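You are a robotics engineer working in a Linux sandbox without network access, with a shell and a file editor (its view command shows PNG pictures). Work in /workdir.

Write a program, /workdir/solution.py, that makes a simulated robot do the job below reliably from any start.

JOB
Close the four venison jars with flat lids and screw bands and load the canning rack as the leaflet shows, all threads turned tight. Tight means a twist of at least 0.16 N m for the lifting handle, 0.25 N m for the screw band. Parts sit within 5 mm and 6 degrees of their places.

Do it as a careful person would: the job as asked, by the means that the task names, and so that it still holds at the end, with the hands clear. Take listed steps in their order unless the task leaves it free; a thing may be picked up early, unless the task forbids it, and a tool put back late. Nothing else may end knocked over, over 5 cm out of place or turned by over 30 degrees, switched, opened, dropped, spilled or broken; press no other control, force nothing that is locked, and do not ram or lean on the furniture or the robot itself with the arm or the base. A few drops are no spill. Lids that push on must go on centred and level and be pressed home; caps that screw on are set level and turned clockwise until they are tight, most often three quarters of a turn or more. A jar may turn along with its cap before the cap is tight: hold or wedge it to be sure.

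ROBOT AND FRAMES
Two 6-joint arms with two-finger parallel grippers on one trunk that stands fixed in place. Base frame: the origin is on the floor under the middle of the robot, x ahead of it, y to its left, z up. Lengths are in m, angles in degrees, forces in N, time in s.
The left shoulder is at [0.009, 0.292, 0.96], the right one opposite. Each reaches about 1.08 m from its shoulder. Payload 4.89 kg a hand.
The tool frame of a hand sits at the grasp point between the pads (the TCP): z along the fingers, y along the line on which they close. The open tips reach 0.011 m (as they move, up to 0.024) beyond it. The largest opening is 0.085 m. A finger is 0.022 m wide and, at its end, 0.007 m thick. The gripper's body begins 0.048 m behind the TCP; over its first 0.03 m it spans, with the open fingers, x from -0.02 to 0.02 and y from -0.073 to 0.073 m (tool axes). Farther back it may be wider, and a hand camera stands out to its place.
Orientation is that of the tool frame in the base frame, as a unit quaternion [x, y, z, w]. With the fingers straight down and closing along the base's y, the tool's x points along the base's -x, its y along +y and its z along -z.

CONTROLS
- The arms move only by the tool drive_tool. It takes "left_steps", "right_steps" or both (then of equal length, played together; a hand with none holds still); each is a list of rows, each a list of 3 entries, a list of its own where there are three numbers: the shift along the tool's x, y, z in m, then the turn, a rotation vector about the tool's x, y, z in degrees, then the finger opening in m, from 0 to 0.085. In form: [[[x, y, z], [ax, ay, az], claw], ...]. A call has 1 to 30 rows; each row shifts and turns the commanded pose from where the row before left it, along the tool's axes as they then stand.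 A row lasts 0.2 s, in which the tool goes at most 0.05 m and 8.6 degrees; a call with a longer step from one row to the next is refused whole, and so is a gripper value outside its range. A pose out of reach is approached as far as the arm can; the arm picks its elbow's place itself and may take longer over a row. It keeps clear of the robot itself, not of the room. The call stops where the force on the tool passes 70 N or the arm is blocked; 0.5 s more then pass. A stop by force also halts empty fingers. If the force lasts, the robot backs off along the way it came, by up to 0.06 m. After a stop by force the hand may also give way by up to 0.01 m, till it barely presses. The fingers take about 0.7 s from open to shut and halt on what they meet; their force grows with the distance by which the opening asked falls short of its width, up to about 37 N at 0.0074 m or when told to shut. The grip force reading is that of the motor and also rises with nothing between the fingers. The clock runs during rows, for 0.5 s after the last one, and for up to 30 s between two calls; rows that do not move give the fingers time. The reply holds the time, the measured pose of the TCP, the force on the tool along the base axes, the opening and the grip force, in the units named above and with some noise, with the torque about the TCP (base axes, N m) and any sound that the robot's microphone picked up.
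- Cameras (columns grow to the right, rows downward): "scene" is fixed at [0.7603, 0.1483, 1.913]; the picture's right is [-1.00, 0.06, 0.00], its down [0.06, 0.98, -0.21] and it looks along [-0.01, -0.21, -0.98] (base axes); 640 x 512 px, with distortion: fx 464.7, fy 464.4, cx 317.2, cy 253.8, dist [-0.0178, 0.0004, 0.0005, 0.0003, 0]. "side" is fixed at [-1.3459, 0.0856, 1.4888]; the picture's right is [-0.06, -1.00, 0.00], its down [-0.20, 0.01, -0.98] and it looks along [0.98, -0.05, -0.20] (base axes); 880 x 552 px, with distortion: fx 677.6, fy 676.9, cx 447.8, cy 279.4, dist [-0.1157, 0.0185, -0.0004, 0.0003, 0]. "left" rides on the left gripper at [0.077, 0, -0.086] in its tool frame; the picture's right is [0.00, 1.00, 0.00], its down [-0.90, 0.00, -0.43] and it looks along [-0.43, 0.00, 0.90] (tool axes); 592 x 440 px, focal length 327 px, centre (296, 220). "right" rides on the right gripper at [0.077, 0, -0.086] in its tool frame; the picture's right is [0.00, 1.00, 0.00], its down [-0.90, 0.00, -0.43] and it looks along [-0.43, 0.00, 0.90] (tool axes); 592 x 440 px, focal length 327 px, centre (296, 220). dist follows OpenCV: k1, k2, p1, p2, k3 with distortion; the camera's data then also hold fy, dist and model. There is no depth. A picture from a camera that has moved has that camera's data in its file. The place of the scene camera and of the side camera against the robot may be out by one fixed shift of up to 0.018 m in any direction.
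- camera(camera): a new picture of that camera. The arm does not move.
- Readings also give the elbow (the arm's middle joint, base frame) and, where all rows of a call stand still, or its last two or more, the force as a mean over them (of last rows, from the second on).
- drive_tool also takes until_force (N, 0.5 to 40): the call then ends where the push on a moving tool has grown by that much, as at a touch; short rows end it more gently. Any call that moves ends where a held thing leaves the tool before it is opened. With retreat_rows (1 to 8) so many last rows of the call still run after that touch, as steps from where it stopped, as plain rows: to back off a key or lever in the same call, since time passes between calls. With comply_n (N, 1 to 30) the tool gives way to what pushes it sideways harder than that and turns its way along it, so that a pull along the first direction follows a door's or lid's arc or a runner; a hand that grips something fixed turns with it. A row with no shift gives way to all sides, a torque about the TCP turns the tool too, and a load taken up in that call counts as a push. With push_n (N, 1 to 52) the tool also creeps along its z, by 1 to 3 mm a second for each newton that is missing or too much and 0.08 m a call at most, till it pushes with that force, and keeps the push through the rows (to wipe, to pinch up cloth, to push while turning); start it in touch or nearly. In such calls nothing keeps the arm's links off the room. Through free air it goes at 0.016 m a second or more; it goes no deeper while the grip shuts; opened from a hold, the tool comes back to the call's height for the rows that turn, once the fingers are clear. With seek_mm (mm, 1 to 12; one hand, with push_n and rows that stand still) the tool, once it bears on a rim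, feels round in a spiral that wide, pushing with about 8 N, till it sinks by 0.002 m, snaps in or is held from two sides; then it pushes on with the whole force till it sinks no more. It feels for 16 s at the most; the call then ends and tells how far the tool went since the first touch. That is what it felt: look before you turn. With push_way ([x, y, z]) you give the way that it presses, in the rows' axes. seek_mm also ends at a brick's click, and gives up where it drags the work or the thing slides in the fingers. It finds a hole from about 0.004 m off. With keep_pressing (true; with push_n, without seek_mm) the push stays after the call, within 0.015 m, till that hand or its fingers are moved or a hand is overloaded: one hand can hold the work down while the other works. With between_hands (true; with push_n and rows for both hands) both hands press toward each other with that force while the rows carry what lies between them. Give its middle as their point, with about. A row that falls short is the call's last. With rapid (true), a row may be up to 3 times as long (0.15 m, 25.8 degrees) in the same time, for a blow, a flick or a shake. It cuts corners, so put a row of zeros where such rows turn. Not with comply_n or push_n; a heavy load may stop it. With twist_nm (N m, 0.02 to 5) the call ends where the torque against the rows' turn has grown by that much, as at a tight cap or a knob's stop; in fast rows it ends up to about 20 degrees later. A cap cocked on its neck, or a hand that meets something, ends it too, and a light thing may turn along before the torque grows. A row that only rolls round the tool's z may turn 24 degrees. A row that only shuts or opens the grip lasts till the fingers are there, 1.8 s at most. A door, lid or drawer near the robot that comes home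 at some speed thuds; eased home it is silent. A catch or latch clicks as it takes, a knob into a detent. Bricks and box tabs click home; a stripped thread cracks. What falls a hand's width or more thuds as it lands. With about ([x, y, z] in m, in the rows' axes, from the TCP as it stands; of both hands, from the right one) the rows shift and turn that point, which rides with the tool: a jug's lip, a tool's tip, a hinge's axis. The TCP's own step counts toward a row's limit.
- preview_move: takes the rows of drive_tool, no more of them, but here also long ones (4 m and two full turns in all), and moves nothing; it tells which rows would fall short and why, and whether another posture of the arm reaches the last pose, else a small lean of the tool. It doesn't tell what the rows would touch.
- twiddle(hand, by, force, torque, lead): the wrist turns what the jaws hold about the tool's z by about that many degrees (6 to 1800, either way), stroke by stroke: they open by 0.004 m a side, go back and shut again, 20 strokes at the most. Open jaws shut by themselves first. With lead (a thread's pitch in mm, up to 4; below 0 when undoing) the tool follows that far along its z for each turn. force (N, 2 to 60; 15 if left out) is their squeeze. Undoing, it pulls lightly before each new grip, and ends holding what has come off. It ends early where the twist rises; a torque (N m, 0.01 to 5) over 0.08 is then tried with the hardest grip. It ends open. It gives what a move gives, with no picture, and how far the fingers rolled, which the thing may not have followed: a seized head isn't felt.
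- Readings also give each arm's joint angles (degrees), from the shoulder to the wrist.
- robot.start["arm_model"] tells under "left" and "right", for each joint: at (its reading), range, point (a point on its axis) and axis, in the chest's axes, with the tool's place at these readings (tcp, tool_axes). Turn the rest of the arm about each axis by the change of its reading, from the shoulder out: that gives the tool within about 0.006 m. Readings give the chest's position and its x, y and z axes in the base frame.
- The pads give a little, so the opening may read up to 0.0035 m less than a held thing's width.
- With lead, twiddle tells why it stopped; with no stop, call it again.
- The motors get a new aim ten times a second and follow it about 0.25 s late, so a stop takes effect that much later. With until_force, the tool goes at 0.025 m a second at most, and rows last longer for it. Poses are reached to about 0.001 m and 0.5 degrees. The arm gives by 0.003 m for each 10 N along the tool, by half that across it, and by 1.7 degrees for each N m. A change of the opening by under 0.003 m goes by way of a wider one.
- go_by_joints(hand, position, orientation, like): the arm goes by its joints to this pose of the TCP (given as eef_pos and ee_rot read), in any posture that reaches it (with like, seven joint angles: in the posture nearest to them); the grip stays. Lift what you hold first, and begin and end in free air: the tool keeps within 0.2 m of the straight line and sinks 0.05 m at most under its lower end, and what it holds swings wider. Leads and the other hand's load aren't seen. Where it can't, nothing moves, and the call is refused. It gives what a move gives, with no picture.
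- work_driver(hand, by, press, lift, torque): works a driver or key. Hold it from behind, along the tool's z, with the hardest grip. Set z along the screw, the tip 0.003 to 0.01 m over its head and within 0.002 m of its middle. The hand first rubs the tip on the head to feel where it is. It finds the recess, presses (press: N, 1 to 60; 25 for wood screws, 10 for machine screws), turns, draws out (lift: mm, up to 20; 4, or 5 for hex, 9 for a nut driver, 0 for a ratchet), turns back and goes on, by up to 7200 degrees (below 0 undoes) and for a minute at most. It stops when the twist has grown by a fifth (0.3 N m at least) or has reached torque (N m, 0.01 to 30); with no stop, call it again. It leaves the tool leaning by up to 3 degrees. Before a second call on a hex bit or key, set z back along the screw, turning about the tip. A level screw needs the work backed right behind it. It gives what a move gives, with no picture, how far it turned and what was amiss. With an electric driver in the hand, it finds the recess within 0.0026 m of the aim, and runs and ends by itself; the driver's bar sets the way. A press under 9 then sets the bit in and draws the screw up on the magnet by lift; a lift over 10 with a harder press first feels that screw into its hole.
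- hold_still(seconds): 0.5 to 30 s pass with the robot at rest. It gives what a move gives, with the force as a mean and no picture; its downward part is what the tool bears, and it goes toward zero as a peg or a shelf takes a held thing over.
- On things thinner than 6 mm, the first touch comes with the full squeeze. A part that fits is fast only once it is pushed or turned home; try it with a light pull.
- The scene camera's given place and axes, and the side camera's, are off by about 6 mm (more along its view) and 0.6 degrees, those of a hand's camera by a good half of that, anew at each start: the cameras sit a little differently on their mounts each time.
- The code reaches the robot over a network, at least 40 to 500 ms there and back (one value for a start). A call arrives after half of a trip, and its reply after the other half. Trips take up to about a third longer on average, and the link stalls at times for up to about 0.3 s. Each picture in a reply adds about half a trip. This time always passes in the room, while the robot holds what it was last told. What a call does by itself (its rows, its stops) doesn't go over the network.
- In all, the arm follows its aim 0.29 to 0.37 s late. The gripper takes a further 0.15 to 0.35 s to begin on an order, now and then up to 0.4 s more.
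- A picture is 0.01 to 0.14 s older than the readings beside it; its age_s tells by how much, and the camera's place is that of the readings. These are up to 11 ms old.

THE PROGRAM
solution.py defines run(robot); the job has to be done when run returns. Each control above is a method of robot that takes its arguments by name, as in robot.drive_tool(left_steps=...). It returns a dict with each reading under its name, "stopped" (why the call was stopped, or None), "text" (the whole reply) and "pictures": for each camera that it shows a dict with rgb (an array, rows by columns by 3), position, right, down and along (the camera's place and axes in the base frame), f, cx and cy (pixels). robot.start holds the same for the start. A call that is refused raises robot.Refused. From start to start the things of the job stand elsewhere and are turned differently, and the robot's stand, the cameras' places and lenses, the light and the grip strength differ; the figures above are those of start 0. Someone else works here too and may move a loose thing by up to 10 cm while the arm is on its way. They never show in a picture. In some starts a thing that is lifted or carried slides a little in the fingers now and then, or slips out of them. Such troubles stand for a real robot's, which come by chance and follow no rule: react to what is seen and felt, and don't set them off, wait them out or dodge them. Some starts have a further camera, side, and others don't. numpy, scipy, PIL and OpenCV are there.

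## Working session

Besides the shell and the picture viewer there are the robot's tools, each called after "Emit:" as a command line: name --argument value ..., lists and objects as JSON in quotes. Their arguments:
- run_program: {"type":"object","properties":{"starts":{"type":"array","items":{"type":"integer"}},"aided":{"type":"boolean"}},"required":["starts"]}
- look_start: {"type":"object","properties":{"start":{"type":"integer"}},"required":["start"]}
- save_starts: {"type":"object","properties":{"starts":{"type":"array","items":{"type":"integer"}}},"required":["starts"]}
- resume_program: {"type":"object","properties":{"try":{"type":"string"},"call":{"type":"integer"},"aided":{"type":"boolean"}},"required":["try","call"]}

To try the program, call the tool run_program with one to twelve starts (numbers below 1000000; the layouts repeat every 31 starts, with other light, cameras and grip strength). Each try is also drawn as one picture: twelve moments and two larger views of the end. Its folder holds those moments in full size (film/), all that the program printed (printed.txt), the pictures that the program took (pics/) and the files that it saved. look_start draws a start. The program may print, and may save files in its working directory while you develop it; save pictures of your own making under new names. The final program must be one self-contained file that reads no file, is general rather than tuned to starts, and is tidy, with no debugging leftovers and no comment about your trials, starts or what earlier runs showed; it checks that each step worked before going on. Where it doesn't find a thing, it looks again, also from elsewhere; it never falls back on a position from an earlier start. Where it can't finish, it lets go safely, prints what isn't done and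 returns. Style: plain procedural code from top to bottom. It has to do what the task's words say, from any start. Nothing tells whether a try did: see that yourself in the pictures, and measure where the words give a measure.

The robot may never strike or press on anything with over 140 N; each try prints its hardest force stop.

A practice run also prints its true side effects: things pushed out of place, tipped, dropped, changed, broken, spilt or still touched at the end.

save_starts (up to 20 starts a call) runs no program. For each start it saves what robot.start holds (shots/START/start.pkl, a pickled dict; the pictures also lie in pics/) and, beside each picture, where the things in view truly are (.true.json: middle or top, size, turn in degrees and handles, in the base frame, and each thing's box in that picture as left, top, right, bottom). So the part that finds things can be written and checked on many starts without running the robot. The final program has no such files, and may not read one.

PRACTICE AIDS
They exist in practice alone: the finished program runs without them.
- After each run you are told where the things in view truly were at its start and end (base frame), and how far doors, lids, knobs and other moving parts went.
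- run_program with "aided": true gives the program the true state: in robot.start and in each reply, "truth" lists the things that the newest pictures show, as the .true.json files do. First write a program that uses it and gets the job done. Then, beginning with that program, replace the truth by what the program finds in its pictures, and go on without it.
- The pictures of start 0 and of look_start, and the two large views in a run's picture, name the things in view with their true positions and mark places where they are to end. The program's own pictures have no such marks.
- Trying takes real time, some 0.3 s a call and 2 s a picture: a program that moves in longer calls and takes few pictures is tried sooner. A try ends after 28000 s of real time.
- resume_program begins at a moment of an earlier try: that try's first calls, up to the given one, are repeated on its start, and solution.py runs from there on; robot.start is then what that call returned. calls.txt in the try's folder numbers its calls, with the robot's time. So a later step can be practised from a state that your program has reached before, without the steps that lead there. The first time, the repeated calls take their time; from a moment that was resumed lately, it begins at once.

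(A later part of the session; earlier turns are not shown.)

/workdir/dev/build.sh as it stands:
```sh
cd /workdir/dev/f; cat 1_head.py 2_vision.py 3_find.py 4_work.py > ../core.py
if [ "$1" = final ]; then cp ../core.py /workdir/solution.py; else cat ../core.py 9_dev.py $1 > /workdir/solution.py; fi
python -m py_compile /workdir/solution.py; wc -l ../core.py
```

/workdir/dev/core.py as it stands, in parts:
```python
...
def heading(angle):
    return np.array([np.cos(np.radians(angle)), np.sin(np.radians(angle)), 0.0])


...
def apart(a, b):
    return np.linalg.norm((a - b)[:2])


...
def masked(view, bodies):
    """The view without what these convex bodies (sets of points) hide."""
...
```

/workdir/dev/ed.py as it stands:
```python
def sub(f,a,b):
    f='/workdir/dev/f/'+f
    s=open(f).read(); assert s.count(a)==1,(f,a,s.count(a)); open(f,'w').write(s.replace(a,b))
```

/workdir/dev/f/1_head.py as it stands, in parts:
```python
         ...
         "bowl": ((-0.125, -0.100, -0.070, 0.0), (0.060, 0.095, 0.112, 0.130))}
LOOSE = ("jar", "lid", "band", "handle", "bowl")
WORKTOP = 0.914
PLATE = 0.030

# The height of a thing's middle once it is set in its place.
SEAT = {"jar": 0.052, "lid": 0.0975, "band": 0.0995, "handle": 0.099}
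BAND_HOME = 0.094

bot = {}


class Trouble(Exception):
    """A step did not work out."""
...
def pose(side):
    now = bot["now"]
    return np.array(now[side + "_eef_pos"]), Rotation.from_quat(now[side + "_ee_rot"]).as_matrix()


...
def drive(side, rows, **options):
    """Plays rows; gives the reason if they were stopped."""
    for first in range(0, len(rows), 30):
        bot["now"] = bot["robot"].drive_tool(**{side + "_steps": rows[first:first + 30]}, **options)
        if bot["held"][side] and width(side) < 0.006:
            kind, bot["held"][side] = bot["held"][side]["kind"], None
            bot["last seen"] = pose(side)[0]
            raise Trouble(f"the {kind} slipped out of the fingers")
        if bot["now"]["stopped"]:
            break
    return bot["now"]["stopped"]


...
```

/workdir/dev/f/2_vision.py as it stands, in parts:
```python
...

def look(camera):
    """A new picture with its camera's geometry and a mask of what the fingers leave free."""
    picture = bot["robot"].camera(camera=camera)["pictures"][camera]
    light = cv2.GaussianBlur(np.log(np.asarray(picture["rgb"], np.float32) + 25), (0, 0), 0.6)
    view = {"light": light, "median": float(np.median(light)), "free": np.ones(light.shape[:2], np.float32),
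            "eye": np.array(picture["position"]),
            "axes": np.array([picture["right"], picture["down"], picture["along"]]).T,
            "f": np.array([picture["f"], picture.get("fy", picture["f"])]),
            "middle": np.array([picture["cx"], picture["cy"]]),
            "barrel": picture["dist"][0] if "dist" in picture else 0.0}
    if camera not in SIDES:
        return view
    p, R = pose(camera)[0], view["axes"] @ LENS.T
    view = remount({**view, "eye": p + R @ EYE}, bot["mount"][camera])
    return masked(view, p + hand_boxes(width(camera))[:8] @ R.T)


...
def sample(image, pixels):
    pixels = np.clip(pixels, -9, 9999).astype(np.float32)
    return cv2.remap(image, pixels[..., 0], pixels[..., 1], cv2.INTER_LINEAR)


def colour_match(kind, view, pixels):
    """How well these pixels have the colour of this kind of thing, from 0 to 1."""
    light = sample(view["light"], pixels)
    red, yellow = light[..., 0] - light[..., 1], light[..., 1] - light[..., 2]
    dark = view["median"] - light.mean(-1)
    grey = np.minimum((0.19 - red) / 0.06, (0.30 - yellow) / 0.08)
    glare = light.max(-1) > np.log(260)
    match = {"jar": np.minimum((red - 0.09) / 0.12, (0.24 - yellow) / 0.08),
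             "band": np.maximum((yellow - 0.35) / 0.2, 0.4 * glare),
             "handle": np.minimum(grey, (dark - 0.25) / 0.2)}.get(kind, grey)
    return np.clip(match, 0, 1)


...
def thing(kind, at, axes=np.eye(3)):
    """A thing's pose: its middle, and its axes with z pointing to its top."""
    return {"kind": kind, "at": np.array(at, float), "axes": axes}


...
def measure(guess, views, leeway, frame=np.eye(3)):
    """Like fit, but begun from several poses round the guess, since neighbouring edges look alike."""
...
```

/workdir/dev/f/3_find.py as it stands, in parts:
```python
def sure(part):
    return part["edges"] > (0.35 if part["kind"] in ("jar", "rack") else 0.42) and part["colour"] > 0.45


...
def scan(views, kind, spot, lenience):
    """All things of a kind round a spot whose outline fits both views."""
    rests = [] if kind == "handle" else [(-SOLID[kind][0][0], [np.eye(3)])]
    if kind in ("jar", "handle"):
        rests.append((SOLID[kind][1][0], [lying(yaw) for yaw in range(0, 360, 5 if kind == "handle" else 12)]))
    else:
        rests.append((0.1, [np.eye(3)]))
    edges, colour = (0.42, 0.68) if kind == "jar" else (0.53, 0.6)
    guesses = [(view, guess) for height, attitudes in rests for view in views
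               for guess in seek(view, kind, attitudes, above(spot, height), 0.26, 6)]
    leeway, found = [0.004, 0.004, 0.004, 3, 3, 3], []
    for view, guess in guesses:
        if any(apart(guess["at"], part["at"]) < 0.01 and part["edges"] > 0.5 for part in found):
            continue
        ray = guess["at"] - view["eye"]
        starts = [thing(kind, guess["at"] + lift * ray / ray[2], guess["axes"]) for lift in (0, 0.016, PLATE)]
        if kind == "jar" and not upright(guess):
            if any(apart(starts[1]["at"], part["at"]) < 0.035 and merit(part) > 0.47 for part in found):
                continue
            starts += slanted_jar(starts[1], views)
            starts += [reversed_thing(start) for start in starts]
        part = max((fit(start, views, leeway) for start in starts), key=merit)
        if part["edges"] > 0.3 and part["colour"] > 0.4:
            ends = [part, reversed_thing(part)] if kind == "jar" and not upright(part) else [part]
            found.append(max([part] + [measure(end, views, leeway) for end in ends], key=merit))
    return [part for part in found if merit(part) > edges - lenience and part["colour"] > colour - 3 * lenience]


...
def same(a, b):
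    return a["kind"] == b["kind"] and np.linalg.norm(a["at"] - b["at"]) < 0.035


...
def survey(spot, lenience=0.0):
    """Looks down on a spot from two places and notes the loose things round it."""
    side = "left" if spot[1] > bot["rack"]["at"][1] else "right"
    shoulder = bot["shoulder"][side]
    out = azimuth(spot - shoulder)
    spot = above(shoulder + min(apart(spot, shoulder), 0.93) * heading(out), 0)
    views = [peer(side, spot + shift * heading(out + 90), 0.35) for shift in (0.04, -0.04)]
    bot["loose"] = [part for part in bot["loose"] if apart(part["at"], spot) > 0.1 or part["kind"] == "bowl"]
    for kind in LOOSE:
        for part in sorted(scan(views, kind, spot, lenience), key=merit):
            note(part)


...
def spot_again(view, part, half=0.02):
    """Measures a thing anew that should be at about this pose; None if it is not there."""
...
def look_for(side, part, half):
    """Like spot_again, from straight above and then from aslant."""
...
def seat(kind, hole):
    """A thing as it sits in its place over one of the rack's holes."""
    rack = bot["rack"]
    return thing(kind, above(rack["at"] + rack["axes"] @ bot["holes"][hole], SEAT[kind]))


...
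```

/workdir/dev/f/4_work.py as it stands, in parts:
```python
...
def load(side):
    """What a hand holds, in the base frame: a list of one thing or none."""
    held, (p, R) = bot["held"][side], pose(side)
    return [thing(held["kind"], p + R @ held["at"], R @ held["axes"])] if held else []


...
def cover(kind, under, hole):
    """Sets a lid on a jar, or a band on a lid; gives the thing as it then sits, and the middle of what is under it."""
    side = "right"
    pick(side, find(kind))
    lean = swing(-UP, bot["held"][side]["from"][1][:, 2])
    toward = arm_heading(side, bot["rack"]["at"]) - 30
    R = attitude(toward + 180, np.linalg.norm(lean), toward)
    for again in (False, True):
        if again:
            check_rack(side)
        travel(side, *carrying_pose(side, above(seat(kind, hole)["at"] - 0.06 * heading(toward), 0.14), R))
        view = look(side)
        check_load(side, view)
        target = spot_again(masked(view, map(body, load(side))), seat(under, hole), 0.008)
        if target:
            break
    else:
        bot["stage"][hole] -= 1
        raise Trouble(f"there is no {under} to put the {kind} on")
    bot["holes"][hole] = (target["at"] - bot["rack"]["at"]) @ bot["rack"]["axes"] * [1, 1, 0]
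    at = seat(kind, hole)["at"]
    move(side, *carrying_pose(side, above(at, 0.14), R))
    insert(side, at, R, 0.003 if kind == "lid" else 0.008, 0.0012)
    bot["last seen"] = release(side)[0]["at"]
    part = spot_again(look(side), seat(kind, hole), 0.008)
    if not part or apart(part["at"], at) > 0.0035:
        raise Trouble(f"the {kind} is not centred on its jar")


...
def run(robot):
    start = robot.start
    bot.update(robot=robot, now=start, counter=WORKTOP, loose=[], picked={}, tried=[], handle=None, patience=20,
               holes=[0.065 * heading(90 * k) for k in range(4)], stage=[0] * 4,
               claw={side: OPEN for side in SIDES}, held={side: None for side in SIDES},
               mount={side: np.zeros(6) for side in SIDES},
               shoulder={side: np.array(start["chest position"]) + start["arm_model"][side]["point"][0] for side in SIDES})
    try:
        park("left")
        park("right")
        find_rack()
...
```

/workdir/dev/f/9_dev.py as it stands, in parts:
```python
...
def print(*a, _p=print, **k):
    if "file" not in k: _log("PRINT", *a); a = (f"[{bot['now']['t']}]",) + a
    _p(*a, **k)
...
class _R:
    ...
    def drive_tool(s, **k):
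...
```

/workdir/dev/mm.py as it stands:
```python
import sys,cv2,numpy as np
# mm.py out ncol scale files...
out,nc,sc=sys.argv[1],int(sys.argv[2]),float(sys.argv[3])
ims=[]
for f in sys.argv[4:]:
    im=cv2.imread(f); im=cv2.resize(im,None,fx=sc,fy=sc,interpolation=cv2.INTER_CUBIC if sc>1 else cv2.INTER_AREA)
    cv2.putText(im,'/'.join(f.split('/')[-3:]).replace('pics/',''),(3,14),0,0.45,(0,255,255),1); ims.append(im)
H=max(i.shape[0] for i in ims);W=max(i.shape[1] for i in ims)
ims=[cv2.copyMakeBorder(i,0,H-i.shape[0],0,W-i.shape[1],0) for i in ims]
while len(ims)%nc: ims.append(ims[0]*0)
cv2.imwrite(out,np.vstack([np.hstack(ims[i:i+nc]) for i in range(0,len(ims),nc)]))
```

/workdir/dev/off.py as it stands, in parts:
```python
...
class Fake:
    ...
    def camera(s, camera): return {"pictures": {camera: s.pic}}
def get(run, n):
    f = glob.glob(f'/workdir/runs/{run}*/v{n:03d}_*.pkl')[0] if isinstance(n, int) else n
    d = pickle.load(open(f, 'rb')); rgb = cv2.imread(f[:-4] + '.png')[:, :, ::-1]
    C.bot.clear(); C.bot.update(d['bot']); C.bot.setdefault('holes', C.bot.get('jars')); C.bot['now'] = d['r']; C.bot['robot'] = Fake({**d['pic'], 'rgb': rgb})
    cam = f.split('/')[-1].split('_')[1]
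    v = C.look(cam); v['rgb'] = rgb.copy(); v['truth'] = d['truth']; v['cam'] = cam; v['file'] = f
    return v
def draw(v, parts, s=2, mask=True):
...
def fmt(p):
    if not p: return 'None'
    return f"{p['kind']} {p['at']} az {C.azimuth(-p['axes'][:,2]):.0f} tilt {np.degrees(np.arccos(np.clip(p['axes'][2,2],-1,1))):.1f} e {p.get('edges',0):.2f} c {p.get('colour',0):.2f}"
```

```bash
cd /workdir; cat > dev/g/cast.py <<'E'
import sys,glob,cv2,numpy as np
for d in sorted(glob.glob('/workdir/runs/02[4678]*')):
    out=[]
    for cam in ('scene','right','left'):
        cs=[]
        for f in sorted(glob.glob(f'{d}/v*_{cam}_*.png'))[:40]:
            rgb=cv2.imread(f)[:,:,::-1].astype(np.float32)[::4,::4].reshape(-1,3)
            px=rgb[rgb.max(1)<250]; px=px[px.sum(1)>np.percentile(px.sum(1),60)]
            l=np.log(px); cs.append([np.median(l[:,0]-l[:,1]),np.median(l[:,1]-l[:,2]),np.median(px), (rgb.max(1)>=250).mean()])
        cs=np.array(cs)
        if len(cs): out.append(f"{cam} first {cs[0,0]:.2f} {cs[0,1]:.2f} med {np.median(cs[:,0]):.2f} {np.median(cs[:,1]):.2f} lvl {np.median(cs[:,2]):.0f} sat {np.median(cs[:,3]):.2f}")
    print(d.split('/')[-1],' | '.join(out))
E
python dev/g/cast.py; python dev/mm.py dev/a.png 3 0.7 runs/028_start23/v019*.png runs/028_start23/v021*.png runs/028_start51/v040*.png runs/028_start27/v081*.png runs/028_start27/v084*.png runs/028_start51/v058*.png
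```

```text
024_start2 scene first 0.02 0.08 med 0.02 0.08 lvl 183 sat 0.02 | right first 0.03 0.05 med 0.03 0.06 lvl 195 sat 0.02 | left first 0.05 0.09 med 0.05 0.09 lvl 183 sat 0.00
024_start3 scene first 0.01 0.09 med 0.01 0.09 lvl 150 sat 0.00 | right first 0.04 0.09 med 0.05 0.09 lvl 169 sat 0.02 | left first 0.03 0.07 med 0.03 0.07 lvl 167 sat 0.00
024_start4 scene first 0.05 0.10 med 0.05 0.10 lvl 178 sat 0.02 | right first 0.02 0.07 med 0.02 0.07 lvl 158 sat 0.00 | left first 0.07 0.10 med 0.07 0.10 lvl 151 sat 0.00
024_start6 scene first 0.12 0.14 med 0.12 0.14 lvl 157 sat 0.01 | right first 0.02 0.07 med 0.02 0.08 lvl 158 sat 0.00 | left first 0.08 0.12 med 0.08 0.12 lvl 128 sat 0.00
026_start0 scene first 0.04 0.09 med 0.04 0.09 lvl 209 sat 0.03 | right first 0.06 0.10 med 0.07 0.10 lvl 174 sat 0.01 | left first 0.03 0.10 med 0.03 0.09 lvl 192 sat 0.01
026_start1 scene first 0.05 0.13 med 0.05 0.13 lvl 169 sat 0.01 | right first 0.05 0.12 med 0.06 0.13 lvl 160 sat 0.00 | left first 0.13 0.18 med 0.13 0.18 lvl 130 sat 0.00
026_start10 scene first 0.09 0.15 med 0.09 0.15 lvl 163 sat 0.00 | right first 0.10 0.15 med 0.10 0.16 lvl 155 sat 0.01 | left first 0.06 0.13 med 0.06 0.13 lvl 137 sat 0.00
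026_start11 scene first 0.04 0.06 med 0.04 0.06 lvl 169 sat 0.00 | right first 0.05 0.06 med 0.05 0.06 lvl 149 sat 0.00 | left first 0.04 0.08 med 0.04 0.07 lvl 150 sat 0.00
026_start12 scene first 0.01 0.08 med 0.01 0.08 lvl 164 sat 0.00 | right first -0.03 0.03 med -0.03 0.03 lvl 145 sat 0.00 | left first 0.01 0.06 med 0.01 0.05 lvl 160 sat 0.00
026_start13 scene first 0.02 0.03 med 0.02 0.03 lvl 160 sat 0.00 | right first 0.01 0.03 med 0.01 0.03 lvl 144 sat 0.00 | left first 0.03 0.04 med 0.03 0.03 lvl 172 sat 0.00
026_start14 scene first 0.00 0.09 med 0.00 0.09 lvl 170 sat 0.01 | right first 0.06 0.11 med 0.06 0.12 lvl 158 sat 0.00 | left first 0.04 0.11 med 0.04 0.11 lvl 150 sat 0.00
026_start15 scene first -0.01 0.03 med -0.01 0.03 lvl 175 sat 0.02 | right first -0.04 0.02 med -0.04 0.02 lvl 170 sat 0.00 | left first 0.02 0.05 med 0.02 0.05 lvl 152 sat 0.00
026_start5 scene first 0.02 0.09 med 0.02 0.09 lvl 210 sat 0.03 | right first -0.01 0.06 med -0.00 0.06 lvl 144 sat 0.00 | left first 0.00 0.08 med 0.00 0.08 lvl 152 sat 0.00
026_start7 scene first 0.04 0.05 med 0.04 0.05 lvl 154 sat 0.00 | right first 0.01 0.02 med 0.02 0.03 lvl 156 sat 0.00 | left first 0.03 0.05 med 0.03 0.04 lvl 152 sat 0.00
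026_start8 scene first 0.03 0.09 med 0.03 0.09 lvl 180 sat 0.02 | right first 0.09 0.13 med 0.09 0.14 lvl 166 sat 0.01 | left first 0.04 0.08 med 0.04 0.08 lvl 165 sat 0.00
026_start9 scene first -0.00 0.04 med -0.00 0.04 lvl 190 sat 0.02 | right first 0.01 0.06 med 0.01 0.06 lvl 160 sat 0.01 | left first 0.04 0.11 med 0.04 0.11 lvl 134 sat 0.00
027_start16 scene first 0.01 0.06 med 0.01 0.06 lvl 182 sat 0.02 | right first 0.03 0.08 med 0.04 0.08 lvl 170 sat 0.01 | left first 0.05 0.09 med 0.05 0.09 lvl 158 sat 0.00
027_start17 scene first 0.01 0.09 med 0.01 0.09 lvl 188 sat 0.01 | right first 0.01 0.10 med 0.02 0.10 lvl 186 sat 0.01 | left first 0.01 0.10 med 0.01 0.09 lvl 181 sat 0.00
027_start18 scene first 0.05 0.08 med 0.05 0.08 lvl 185 sat 0.02 | right first 0.04 0.09 med 0.05 0.10 lvl 154 sat 0.00 | left first 0.05 0.11 med 0.05 0.11 lvl 154 sat 0.00
027_start19 scene first 0.04 0.06 med 0.04 0.06 lvl 127 sat 0.00 | right first -0.01 0.03 med -0.01 0.03 lvl 164 sat 0.00 | left first 0.04 0.08 med 0.04 0.07 lvl 146 sat 0.00
027_start20 scene first 0.07 0.11 med 0.07 0.11 lvl 188 sat 0.02 | right first 0.06 0.10 med 0.06 0.11 lvl 170 sat 0.00 | left first 0.06 0.11 med 0.05 0.10 lvl 184 sat 0.00
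027_start21 scene first 0.08 0.12 med 0.08 0.12 lvl 161 sat 0.00 | right first 0.04 0.11 med 0.05 0.12 lvl 156 sat 0.00 | left first 0.05 0.12 med 0.05 0.11 lvl 158 sat 0.00
028_start22 scene first 0.07 0.10 med 0.07 0.10 lvl 156 sat 0.00 | right first 0.06 0.06 med 0.06 0.07 lvl 148 sat 0.00 | left first 0.05 0.08 med 0.05 0.08 lvl 144 sat 0.00
028_start23 scene first 0.06 0.14 med 0.06 0.14 lvl 184 sat 0.03 | right first 0.18 0.21 med 0.18 0.21 lvl 172 sat 0.03 | left first 0.08 0.15 med 0.08 0.15 lvl 184 sat 0.00
028_start24 scene first 0.08 0.10 med 0.08 0.10 lvl 197 sat 0.02 | right first 0.07 0.10 med 0.07 0.10 lvl 187 sat 0.02 | left first 0.01 0.06 med 0.01 0.06 lvl 159 sat 0.00
028_start25 scene first 0.05 0.11 med 0.05 0.11 lvl 169 sat 0.01 | right first 0.06 0.11 med 0.06 0.11 lvl 163 sat 0.00 | left first 0.09 0.14 med 0.09 0.14 lvl 155 sat 0.00
028_start26 scene first -0.01 0.08 med -0.01 0.08 lvl 150 sat 0.00 | right first -0.05 0.05 med -0.05 0.05 lvl 145 sat 0.00 | left first 0.01 0.11 med 0.01 0.10 lvl 154 sat 0.00
028_start27 scene first 0.07 0.09 med 0.07 0.09 lvl 212 sat 0.08 | right first 0.05 0.09 med 0.05 0.09 lvl 176 sat 0.00 | left first 0.02 0.09 med 0.02 0.08 lvl 167 sat 0.00
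028_start28 scene first 0.08 0.14 med 0.08 0.14 lvl 149 sat 0.00 | right first 0.10 0.11 med 0.10 0.11 lvl 157 sat 0.01 | left first 0.04 0.10 med 0.04 0.10 lvl 130 sat 0.00
028_start29 scene first 0.02 0.05 med 0.02 0.05 lvl 181 sat 0.00 | right first -0.02 0.03 med -0.02 0.04 lvl 176 sat 0.00 | left first 0.03 0.05 med 0.03 0.05 lvl 164 sat 0.00
028_start30 scene first 0.04 0.09 med 0.04 0.09 lvl 198 sat 0.02 | right first 0.08 0.10 med 0.08 0.10 lvl 194 sat 0.03 | left first 0.05 0.10 med 0.05 0.10 lvl 162 sat 0.00
028_start47 scene first 0.07 0.14 med 0.07 0.14 lvl 178 sat 0.01 | right first 0.06 0.14 med 0.06 0.15 lvl 195 sat 0.02 | left first 0.04 0.14 med 0.04 0.14 lvl 168 sat 0.00
028_start50 scene first 0.06 0.10 med 0.06 0.10 lvl 182 sat 0.01 | right first 0.05 0.10 med 0.05 0.10 lvl 195 sat 0.03 | left first 0.03 0.07 med 0.03 0.07 lvl 158 sat 0.00
028_start51 scene first -0.04 0.01 med -0.04 0.01 lvl 164 sat 0.01 | right first 0.02 0.06 med 0.02 0.06 lvl 152 sat 0.00 | left first 0.00 0.06 med -0.01 0.05 lvl 164 sat 0.00
```

View /workdir/dev/a.png

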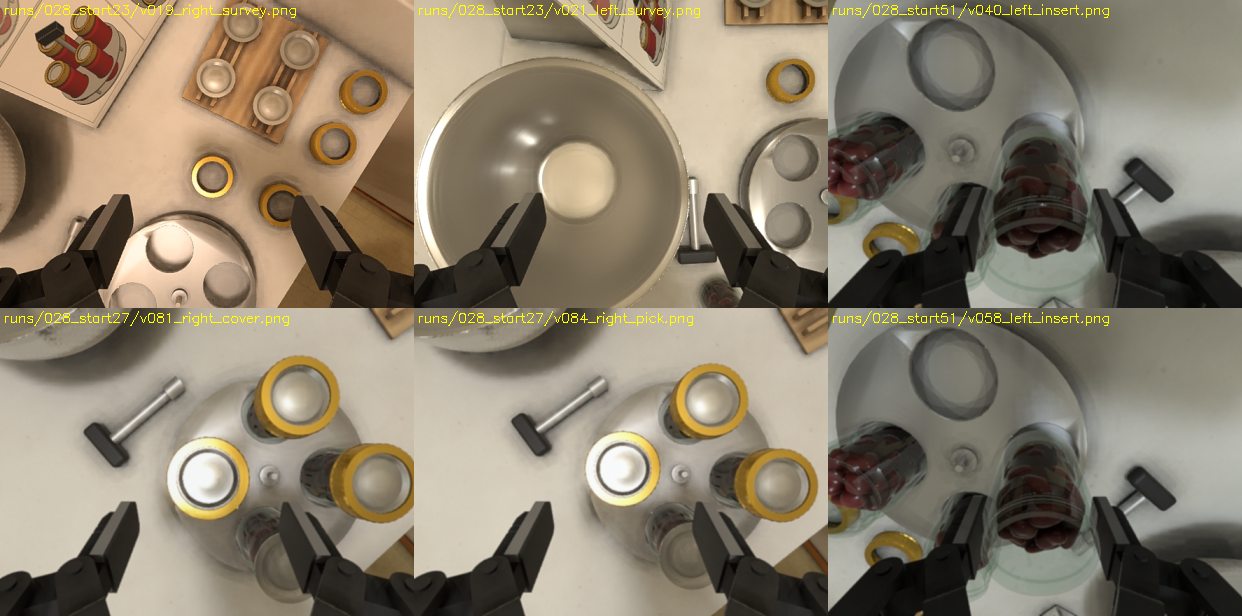

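```bash
cd /workdir; export PYTHONPATH=/workdir/dev; cat > /tmp/e1.py <<'E'
from ed import sub
f='dev/f/2_vision.py'
sub(f,'''def look(camera):
    """A new picture with its camera's geometry and a mask of what the fingers leave free."""
    picture = bot["robot"].camera(camera=camera)["pictures"][camera]
    light = cv2.GaussianBlur(np.log(np.asarray(picture["rgb"], np.float32) + 25), (0, 0), 0.6)
    view = {"light": light, "median": float(np.median(light)), "free": np.ones(light.shape[:2], np.float32),
''','''def balanced(rgb, casts):
    """A picture without its camera's colour cast, judged by the counter in this picture and the earlier ones."""
    pixels = rgb[rgb.max(2) < 250] + 1
    pixels = pixels[pixels.sum(1) >= np.percentile(pixels.sum(1), 60)]
    casts.append(np.median(pixels / pixels[:, 1:2], 0) / WORKTOP_TINT)
    return rgb / np.median(casts, 0).astype(np.float32)


def look(camera):
    """A new picture with its camera's geometry and a mask of what the fingers leave free."""
    picture = bot["robot"].camera(camera=camera)["pictures"][camera]
    rgb = np.asarray(picture["rgb"], np.float32)
    light = cv2.GaussianBlur(np.log(balanced(rgb, bot["casts"].setdefault(camera, [])) + 25), (0, 0), 0.6)
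    view = {"light": light, "median": float(np.median(light)), "free": np.ones(light.shape[:2], np.float32),
            "glare": (rgb.max(2) > 235).astype(np.float32),
''')
sub(f,'''    glare = light.max(-1) > np.log(260)
''','')
sub(f,'''0.4 * glare),''','''0.4 * sample(view["glare"], pixels)),''')
sub('dev/f/1_head.py','''WORKTOP = 0.914
''','''WORKTOP = 0.914
WORKTOP_TINT = (1.04, 1.0, 0.915)
''')
sub('dev/f/4_work.py','''loose=[], picked={},''','''casts={}, loose=[], picked={},''')
sub('dev/off.py',"C.bot['now'] = d['r'];","C.bot.setdefault('casts', {}); C.bot['now'] = d['r'];")
E
python /tmp/e1.py; bash dev/build.sh; cat > dev/g/t5.py <<'E'
from off import *
for n in (40,46,52,58):
    v=get('028_start51',n); side='left'
    (part,),(p,R)=C.load(side),C.pose(side)
    leeway=[0.004,0.001,0.004,1,4,1]
    r=C.measure(part,[v],leeway,R)
    t=min([t for t in v['truth'] if t['name'].endswith('jar')],key=lambda t:np.linalg.norm(t['centre']-r['at']))
    print(n,fmt(r),(r['at']-t['centre'])*1000, t['tilt'])
    if n==40: cv2.imwrite('/workdir/dev/m0.png',draw(v,[r]))
for n in (81,84,91):
    v=get('028_start27',n)
    for t in v['truth']:
        if t['name'].endswith('band') and t['centre'][2]>1:
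            r=C.measure(C.thing('band',t['centre']),[v],[0.004,0.004,0.001,0,0,0]); print(n,fmt(r),(r['at']-t['centre'])*1000)
            if n==81 and r['edges']<.45: cv2.imwrite('/workdir/dev/m1.png',draw(v,[r]))
E
python dev/g/t5.py; grep -h "load " runs/02[678]*/log.txt | awk '{k=$4; for(i=1;i<=NF;i++){if($i=="e")e=$(i+1); if($i=="c")c=$(i+1)} print k,e,c}' | sort -k1,1 -k2,2n | awk '{n[$1]++; if(n[$1]<=8)print}' | tr '\n' ';'; python dev/mm.py dev/a.png 2 0.6 dev/m0.png dev/m1.png
```

```text
1150 ../core.py
band 0.00 0.00;band 0.00 0.00;band 0.00 0.00;band 0.00 0.00;band 0.00 0.00;band 0.00 0.00;band 0.00 0.00;band 0.00 0.00;handle 0.00 0.00;handle 0.00 0.00;handle 0.00 0.00;handle 0.00 0.00;handle 0.00 0.00;handle 0.00 0.00;handle 0.00 0.00;handle 0.00 0.00;jar 0.00 0.00;jar 0.00 0.00;jar 0.00 0.00;jar 0.00 0.00;jar 0.00 0.00;jar 0.00 0.00;jar 0.00 0.00;jar 0.00 0.00;lid 0.00 0.00;lid 0.00 0.00;lid 0.00 0.00;lid 0.00 0.00;lid 0.00 0.00;lid 0.00 0.00;lid 0.00 0.00;lid 0.00 0.00;Traceback (most recent call last):
  File "/tmp/e1.py", line 3, in <module>
    sub(f,'''def look(camera):
    ~~~^^^^^^^^^^^^^^^^^^^^^^^
        """A new picture with its camera's geometry and a mask of what the fingers leave free."""
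        ^^^^^^^^^^^^^^^^^^^^^^^^^^^^^^^^^^^^^^^^^^^^^^^^^^^^^^^^^^^^^^^^^^^^^^^^^^^^^^^^^^^^^^^^^
    ...<17 lines>...
                "glare": (rgb.max(2) > 235).astype(np.float32),
                ^^^^^^^^^^^^^^^^^^^^^^^^^^^^^^^^^^^^^^^^^^^^^^^
    ''')
    ^^^^
  File "/workdir/dev/ed.py", line 3, in sub
    s=open(f).read(); assert s.count(a)==1,(f,a,s.count(a)); open(f,'w').write(s.replace(a,b))
      ~~~~^^^
FileNotFoundError: [Errno 2] No such file or directory: '/workdir/dev/f/dev/f/2_vision.py'
Traceback (most recent call last):
  File "/workdir/dev/g/t5.py", line 1, in <module>
    from off import *
  File "/workdir/dev/off.py", line 2, in <module>
    import sys, pickle, glob, cv2, numpy as np, importlib
ModuleNotFoundError: No module named 'cv2'
Traceback (most recent call last):
  File "/workdir/dev/mm.py", line 1, in <module>
    import sys,cv2,numpy as np
ModuleNotFoundError: No module named 'cv2'
```

View /workdir/dev/a.png

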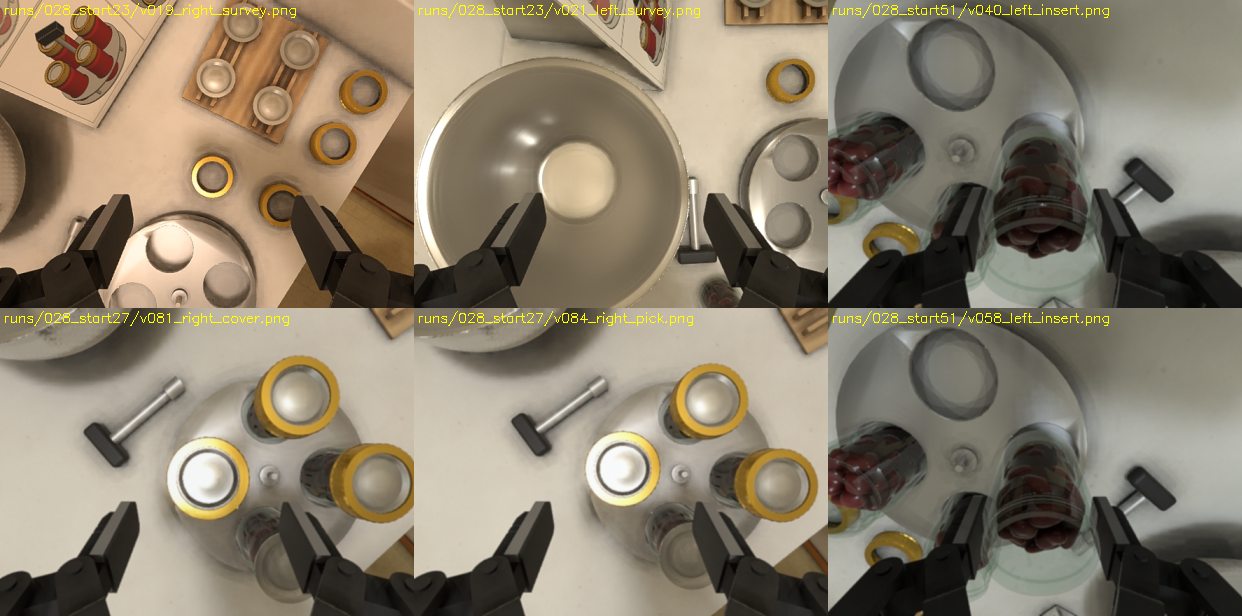

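```bash
cd /workdir; echo $PYTHONPATH; cat dev/ed.py; export PYTHONPATH=$PYTHONPATH:/workdir/dev; sed -i "s#'dev/f/#'#; s#'dev/off.py'#'../off.py'#" /tmp/e1.py; python /tmp/e1.py; bash dev/build.sh; python dev/g/t5.py;  python dev/mm.py dev/a.png 2 0.6 dev/m0.png dev/m1.png
```

```text
def sub(f,a,b):
    f='/workdir/dev/f/'+f
    s=open(f).read(); assert s.count(a)==1,(f,a,s.count(a)); open(f,'w').write(s.replace(a,b))
1160 ../core.py
40 jar [0.5721 0.1797 1.0128] az 156 tilt 0.9 e 0.38 c 0.51 [ 0.1182 -0.3429 -1.2235] 0
46 jar [0.5717 0.1784 1.0112] az -178 tilt 0.9 e 0.38 c 0.50 [ 0.715  -0.6409 -1.8296] 0
52 jar [0.5718 0.179  1.009 ] az 151 tilt 0.2 e 0.39 c 0.49 [ 0.7619 -0.9933 -1.9668] 1
58 jar [0.5694 0.1785 1.0146] az -27 tilt 0.6 e 0.34 c 0.58 [-0.5595  0.4716 10.6136] 0
81 band [0.6224 0.0328 1.0069] az -180 tilt 0.0 e 0.63 c 1.00 [-0.6014 -1.2125 -1.1076]
81 band [0.6214 0.1637 1.0127] az -180 tilt 0.0 e 0.42 c 0.72 [ 0.36   -0.2662 -1.2602]
81 band [0.6858 0.0972 1.0067] az -180 tilt 0.0 e 0.67 c 1.00 [ 0.7683 -0.7768 -1.3484]
84 band [0.6224 0.0333 1.0074] az -180 tilt 0.0 e 0.68 c 1.00 [-0.6195 -0.7264 -0.6346]
84 band [0.6213 0.164  1.0125] az -180 tilt 0.0 e 0.41 c 0.60 [ 0.3154  0.0342 -1.5425]
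84 band [0.6858 0.0973 1.0065] az -180 tilt 0.0 e 0.67 c 1.00 [ 0.8151 -0.6644 -1.5295]
91 band [0.6223 0.0326 1.0071] az -180 tilt 0.0 e 0.62 c 1.00 [-0.7427 -1.3733 -0.8748]
91 band [0.6212 0.1624 1.0129] az -180 tilt 0.0 e 0.41 c 0.72 [ 0.2274 -0.5958 -1.0843]
91 band [0.6857 0.0971 1.0069] az -180 tilt 0.0 e 0.68 c 1.00 [ 0.7468 -0.857  -1.1435]
```

View /workdir/dev/a.png

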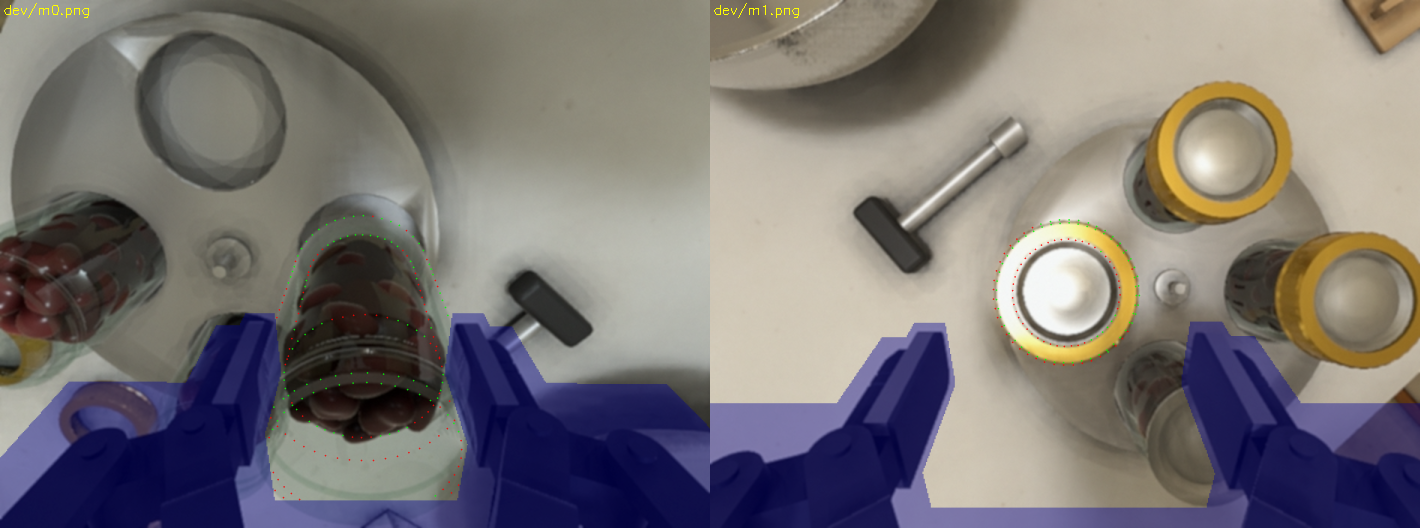

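```bash
cd /workdir; export PYTHONPATH=$PYTHONPATH:/workdir/dev; cat > dev/g/neg.py <<'E'
from off import *
import collections
D=collections.defaultdict(list)
for f in sorted(glob.glob('/workdir/runs/028*/v*_*.pkl')):
    tag=f.split('_')[-1][:-4]
    if tag not in('cover','loadjar','pick'): continue
    if tag=='pick' and hash(f)%4: continue
    v=get(f,f); B=C.bot
    if tag=='pick':
        # beside the hand: empty counter
        continue
    for side in C.SIDES:
        if B['held'][side]: v=C.masked(v,map(C.body,C.load(side)))
    st=min(B['stage']); hole=B['stage'].index(st)
    for h in range(4):
        if h==hole and not B['held']['right']: continue
        kind={0:'jar',1:'lid',2:'band'}.get(B['stage'][h])
        if not kind: continue
        if h!=hole and kind!='jar': continue
        p=C.seat(kind,h)
        r=C.measure(p,[v],[0.004,0.004,0.001,0,0,0])
        D[kind].append((round(r['edges'],2),round(r['colour'],2),f[14:32]))
for k,x in D.items():
    print(k,len(x),'by e',sorted(x)[-5:],'by c',sorted(x,key=lambda a:a[1])[-4:])
E
python dev/g/neg.py
```

```text
jar 66 by e [(np.float64(0.23), np.float32(0.0), '028_start27/v031_l'), (np.float64(0.23), np.float32(0.0), '028_start29/v036_l'), (np.float64(0.23), np.float32(0.0), '028_start50/v036_l'), (np.float64(0.24), np.float32(0.0), '028_start25/v031_l'), (np.float64(0.25), np.float32(0.0), '028_start27/v036_l')] by c [(np.float64(0.14), np.float32(0.0), '028_start51/v031_l'), (np.float64(0.2), np.float32(0.0), '028_start51/v036_l'), (np.float64(0.16), np.float32(0.0), '028_start51/v036_l'), (np.float64(0.17), np.float32(0.0), '028_start51/v059_l')]
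lid 44 by e [(np.float64(0.43), np.float32(1.0), '028_start29/v049_r'), (np.float64(0.43), np.float32(1.0), '028_start50/v054_r'), (np.float64(0.44), np.float32(1.0), '028_start28/v059_r'), (np.float64(0.44), np.float32(1.0), '028_start29/v054_r'), (np.float64(0.45), np.float32(1.0), '028_start26/v049_r')] by c [(np.float64(0.39), np.float32(1.0), '028_start50/v067_r'), (np.float64(0.37), np.float32(1.0), '028_start51/v067_r'), (np.float64(0.41), np.float32(1.0), '028_start51/v072_r'), (np.float64(0.4), np.float32(1.0), '028_start51/v077_r')]
band 46 by e [(np.float64(0.28), np.float32(0.0), '028_start22/v074_r'), (np.float64(0.29), np.float32(0.1), '028_start26/v077_r'), (np.float64(0.3), np.float32(0.14), '028_start22/v084_r'), (np.float64(0.31), np.float32(0.07), '028_start26/v087_r'), (np.float64(0.32), np.float32(0.05), '028_start28/v084_r')] by c [(np.float64(0.26), np.float32(0.28), '028_start30/v085_r'), (np.float64(0.26), np.float32(0.29), '028_start47/v087_r'), (np.float64(0.26), np.float32(0.29), '028_start50/v077_r'), (np.float64(0.23), np.float32(0.34), '028_start50/v091_r')]
```

```bash
cd /workdir; export PYTHONPATH=$PYTHONPATH:/workdir/dev; cat > dev/g/held.py <<'E'
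from off import *
import collections
D=collections.defaultdict(list)
for f in sorted(glob.glob('/workdir/runs/02[68]*/v*_insert.pkl')):
    v=get(f,f); B=C.bot; side=v['cam']
    (part,),(p,R)=C.load(side),C.pose(side)
    r=C.measure(part,[v],[0.004,0.001,0.004,1,4,1],R)
    D[r['kind']].append((round(float(r['edges']),2),round(float(r['colour']),2),f[14:32]))
for k,x in D.items():
    print(k,len(x),'by e',sorted(x)[:5],'by c',sorted(x,key=lambda a:a[1])[:4])
E
python dev/g/held.py & 
cat > dev/g/bowl.py <<'E'
from off import *
for d in sorted(glob.glob('/workdir/runs/028*')):
    fs=sorted(glob.glob(d+'/v*survey.pkl'))[:12]
    out=[]
    for i in range(6):
        vs=[get(f,f) for f in fs[2*i:2*i+2]]
        spot=C.bot['rack']['at']+0.25*C.heading(210+60*i)
        for p in C.scan(vs,'bowl',spot,0.2):
            t=[t for t in vs[1]['truth'] if 'bowl' in t['name']]
            out.append(f"{i}:{p['edges']:.2f}"+('' if t and C.apart(t[0]['centre'],p['at'])<0.01 else 'F'))
    print(d[-11:],out,flush=True)
E
python dev/g/bowl.py; wait
```

```text
028_start22 ['3:0.57', '3:0.60']
028_start23 ['3:0.68']
028_start24 ['3:0.65']
028_start25 ['3:0.56', '3:0.45', '3:0.34']
028_start26 ['3:0.65']
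028_start27 ['3:0.67', '3:0.47']
028_start28 ['3:0.46', '3:0.51', '3:0.45']
028_start29 ['3:0.62']
028_start30 ['3:0.65']
028_start47 ['3:0.65']
jar 95 by e [(0.34, 0.58, '028_start51/v058_l'), (0.38, 0.5, '028_start51/v046_l'), (0.38, 0.51, '028_start51/v040_l'), (0.39, 0.49, '028_start51/v052_l'), (0.4, 0.76, '026_start13/v048_l')] by c [(0.39, 0.49, '028_start51/v052_l'), (0.38, 0.5, '028_start51/v046_l'), (0.38, 0.51, '028_start51/v040_l'), (0.45, 0.56, '026_start10/v045_l')]
lid 108 by e [(0.56, 1.0, '028_start30/v066_r'), (0.57, 1.0, '028_start30/v065_r'), (0.62, 1.0, '028_start47/v068_r'), (0.63, 1.0, '028_start27/v065_r'), (0.63, 1.0, '028_start47/v058_r')] by c [(0.71, 1.0, '026_start0/v053_ri'), (0.7, 1.0, '026_start0/v058_ri'), (0.73, 1.0, '026_start0/v063_ri'), (0.72, 1.0, '026_start0/v068_ri')]
band 97 by e [(0.51, 0.84, '028_start30/v086_r'), (0.52, 0.84, '028_start24/v088_r'), (0.52, 0.87, '028_start26/v090_r'), (0.53, 0.82, '028_start27/v102_r'), (0.53, 0.84, '028_start28/v085_r')] by c [(0.58, 0.75, '026_start12/v080_r'), (0.64, 0.76, '026_start15/v085_r'), (0.6, 0.76, '028_start29/v070_r'), (0.61, 0.78, '026_start12/v085_r')]
handle 50 by e [(0.64, 1.0, '028_start22/v095_l'), (0.64, 1.0, '028_start51/v113_l'), (0.65, 1.0, '026_start0/v101_le'), (0.65, 1.0, '028_start47/v098_l'), (0.66, 1.0, '026_start11/v100_l')] by c [(0.65, 1.0, '026_start0/v101_le'), (0.7, 1.0, '026_start1/v104_le'), (0.67, 1.0, '026_start1/v105_le'), (0.71, 1.0, '026_start1/v106_le')]
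028_start50 ['3:0.64', '3:0.61']
028_start51 ['3:0.47', '3:0.50']
```

```bash
cd /workdir; ls pics shots | head -40; ls runs/028_start22/film; cat runs/028_start22/printed.txt; ls dev/*.png dev/p dev/q | head -60
```

```text
pics:

shots:
0
1
10
11
12
13
14
15
16
17
18
19
2
20
21
22
23
24
25
26
27
28
29
3
30
31
32
33
34
35
36
37
38
39
4
5
6
00_0s.png
01_18s.png
02_57s.png
03_103s.png
04_253s.png
05_371s.png
06_461s.png
07_633s.png
08_782s.png
09_966s.png
10_1334s.png
11_1448s.png
[1448.4] Done.
dev/a.png
dev/b.png
dev/m0.png
dev/m1.png
dev/m2.png
dev/m3.png

dev/p:
aided.py
motion.py
vision.py
x1.py
xl.py

dev/q:
cal.pkl
cv.py
cv2_.py
t1.py
t10.py
t10h.py
t11.py
t12.py
t13.py
t2.py
t3.py
t4.py
t5.py
t6.py
t7.py
t8.py
t9.py
t9h.py
v1.py
```

View /workdir/runs/028_start22/film.png

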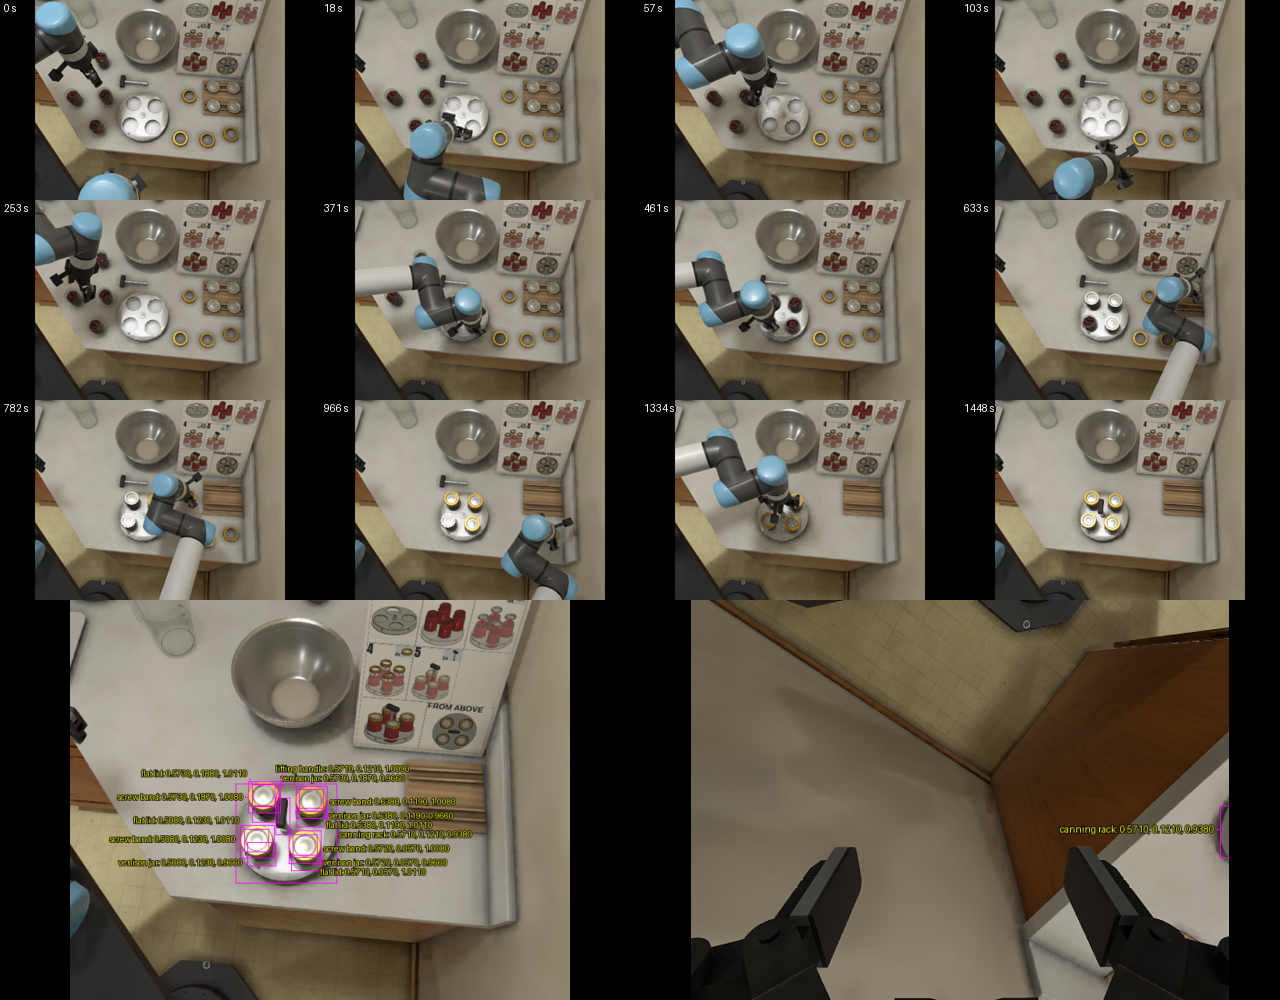

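```bash
cd /workdir; export PYTHONPATH=$PYTHONPATH:/workdir/dev; cat > /tmp/e2.py <<'E'
from ed import sub
sub('1_head.py','''BAND_HOME = 0.094
''','''BAND_HOME = 0.094

# How well edges and colour must agree to confirm a thing that is expected, and to accept one found anywhere.
CONFIRM = {"jar": (0.29, 0.3), "lid": (0.5, 0.45), "band": (0.35, 0.45), "handle": (0.48, 0.45), "rack": (0.35, 0.45)}
ACCEPT = {"jar": (0.42, 0.68), "lid": (0.53, 0.6), "band": (0.5, 0.55), "handle": (0.53, 0.6), "bowl": (0.38, 0.6)}
''')
sub('1_head.py','''LOOSE = ("jar", "lid", "band", "handle", "bowl")
''','')
sub('3_find.py','for kind in LOOSE:','for kind in ACCEPT:')
sub('3_find.py','''    return part["edges"] > (0.35 if part["kind"] in ("jar", "rack") else 0.42) and part["colour"] > 0.45
''','''    edges, colour = CONFIRM[part["kind"]]
    return part["edges"] > edges and part["colour"] > colour
''')
sub('3_find.py','''    edges, colour = (0.42, 0.68) if kind == "jar" else (0.53, 0.6)
''','''    edges, colour = ACCEPT[kind]
''')
sub('3_find.py','''np.linalg.norm(a["at"] - b["at"]) < 0.035
''','''np.linalg.norm(a["at"] - b["at"]) < (0.12 if a["kind"] == "handle" else 0.035)
''')
sub('1_head.py','''        bot["now"] = bot["robot"].drive_tool(**{side + "_steps": rows[first:first + 30]}, **options)
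''','''        try:
            bot["now"] = bot["robot"].drive_tool(**{side + "_steps": rows[first:first + 30]}, **options)
        except bot["robot"].Refused as refusal:
            raise Trouble(f"a move was refused ({refusal})") from None
''')
sub('4_work.py','''    part = spot_again(look(side), seat(kind, hole), 0.008)
    if not part or apart(part["at"], at) > 0.0035:
''','''    part = spot_again(look(side), seat(kind, hole), 0.008) or look_for(side, seat(kind, hole), 0.008)
    if apart(part["at"], at) > 0.0035:
''')
E
python /tmp/e2.py; grep -n "def next_step" dev/f/4_work.py; grep -h "PRINT" runs/02[4678]*/log.txt | sed 's/.*PRINT//' | sort | uniq -c | sort -rn
```

```text
374:def next_step():
     52  While laying a lid: the right arm met something on its way.
     28  Done.
     15  While tightening a band: the band is not to be seen on its jar.
      8  While loading a jar: the jar slipped out of the fingers.
      8  While loading a jar: a jar is no longer where it was.
      7  While fitting the handle: the rack is not to be seen.
      5  While laying a lid: the lid slipped out of the fingers.
      3  While screwing a band on: a band is no longer where it was.
      3  While loading a jar: the jar does not sit right in the fingers.
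      3  While loading a jar: no loose jar is to be seen.
      3  While laying a lid: the lid is not between the fingers.
      3  While freeing the right hand: the right arm met something on its way.
      3  Not done: laying a lid and what follows it.
      2  While screwing a band on: the band slipped out of the fingers.
      2  While screwing a band on: the band is not centred on its jar.
      1  While laying a lid: the lid is not centred on its jar.
      1  While fitting the handle: the handle slipped out of the fingers.
      1  Nothing is done: no loose lid is to be seen.
      1  Not done: tightening a band and what follows it.
      1  Not done: loading a jar and what follows it.
```

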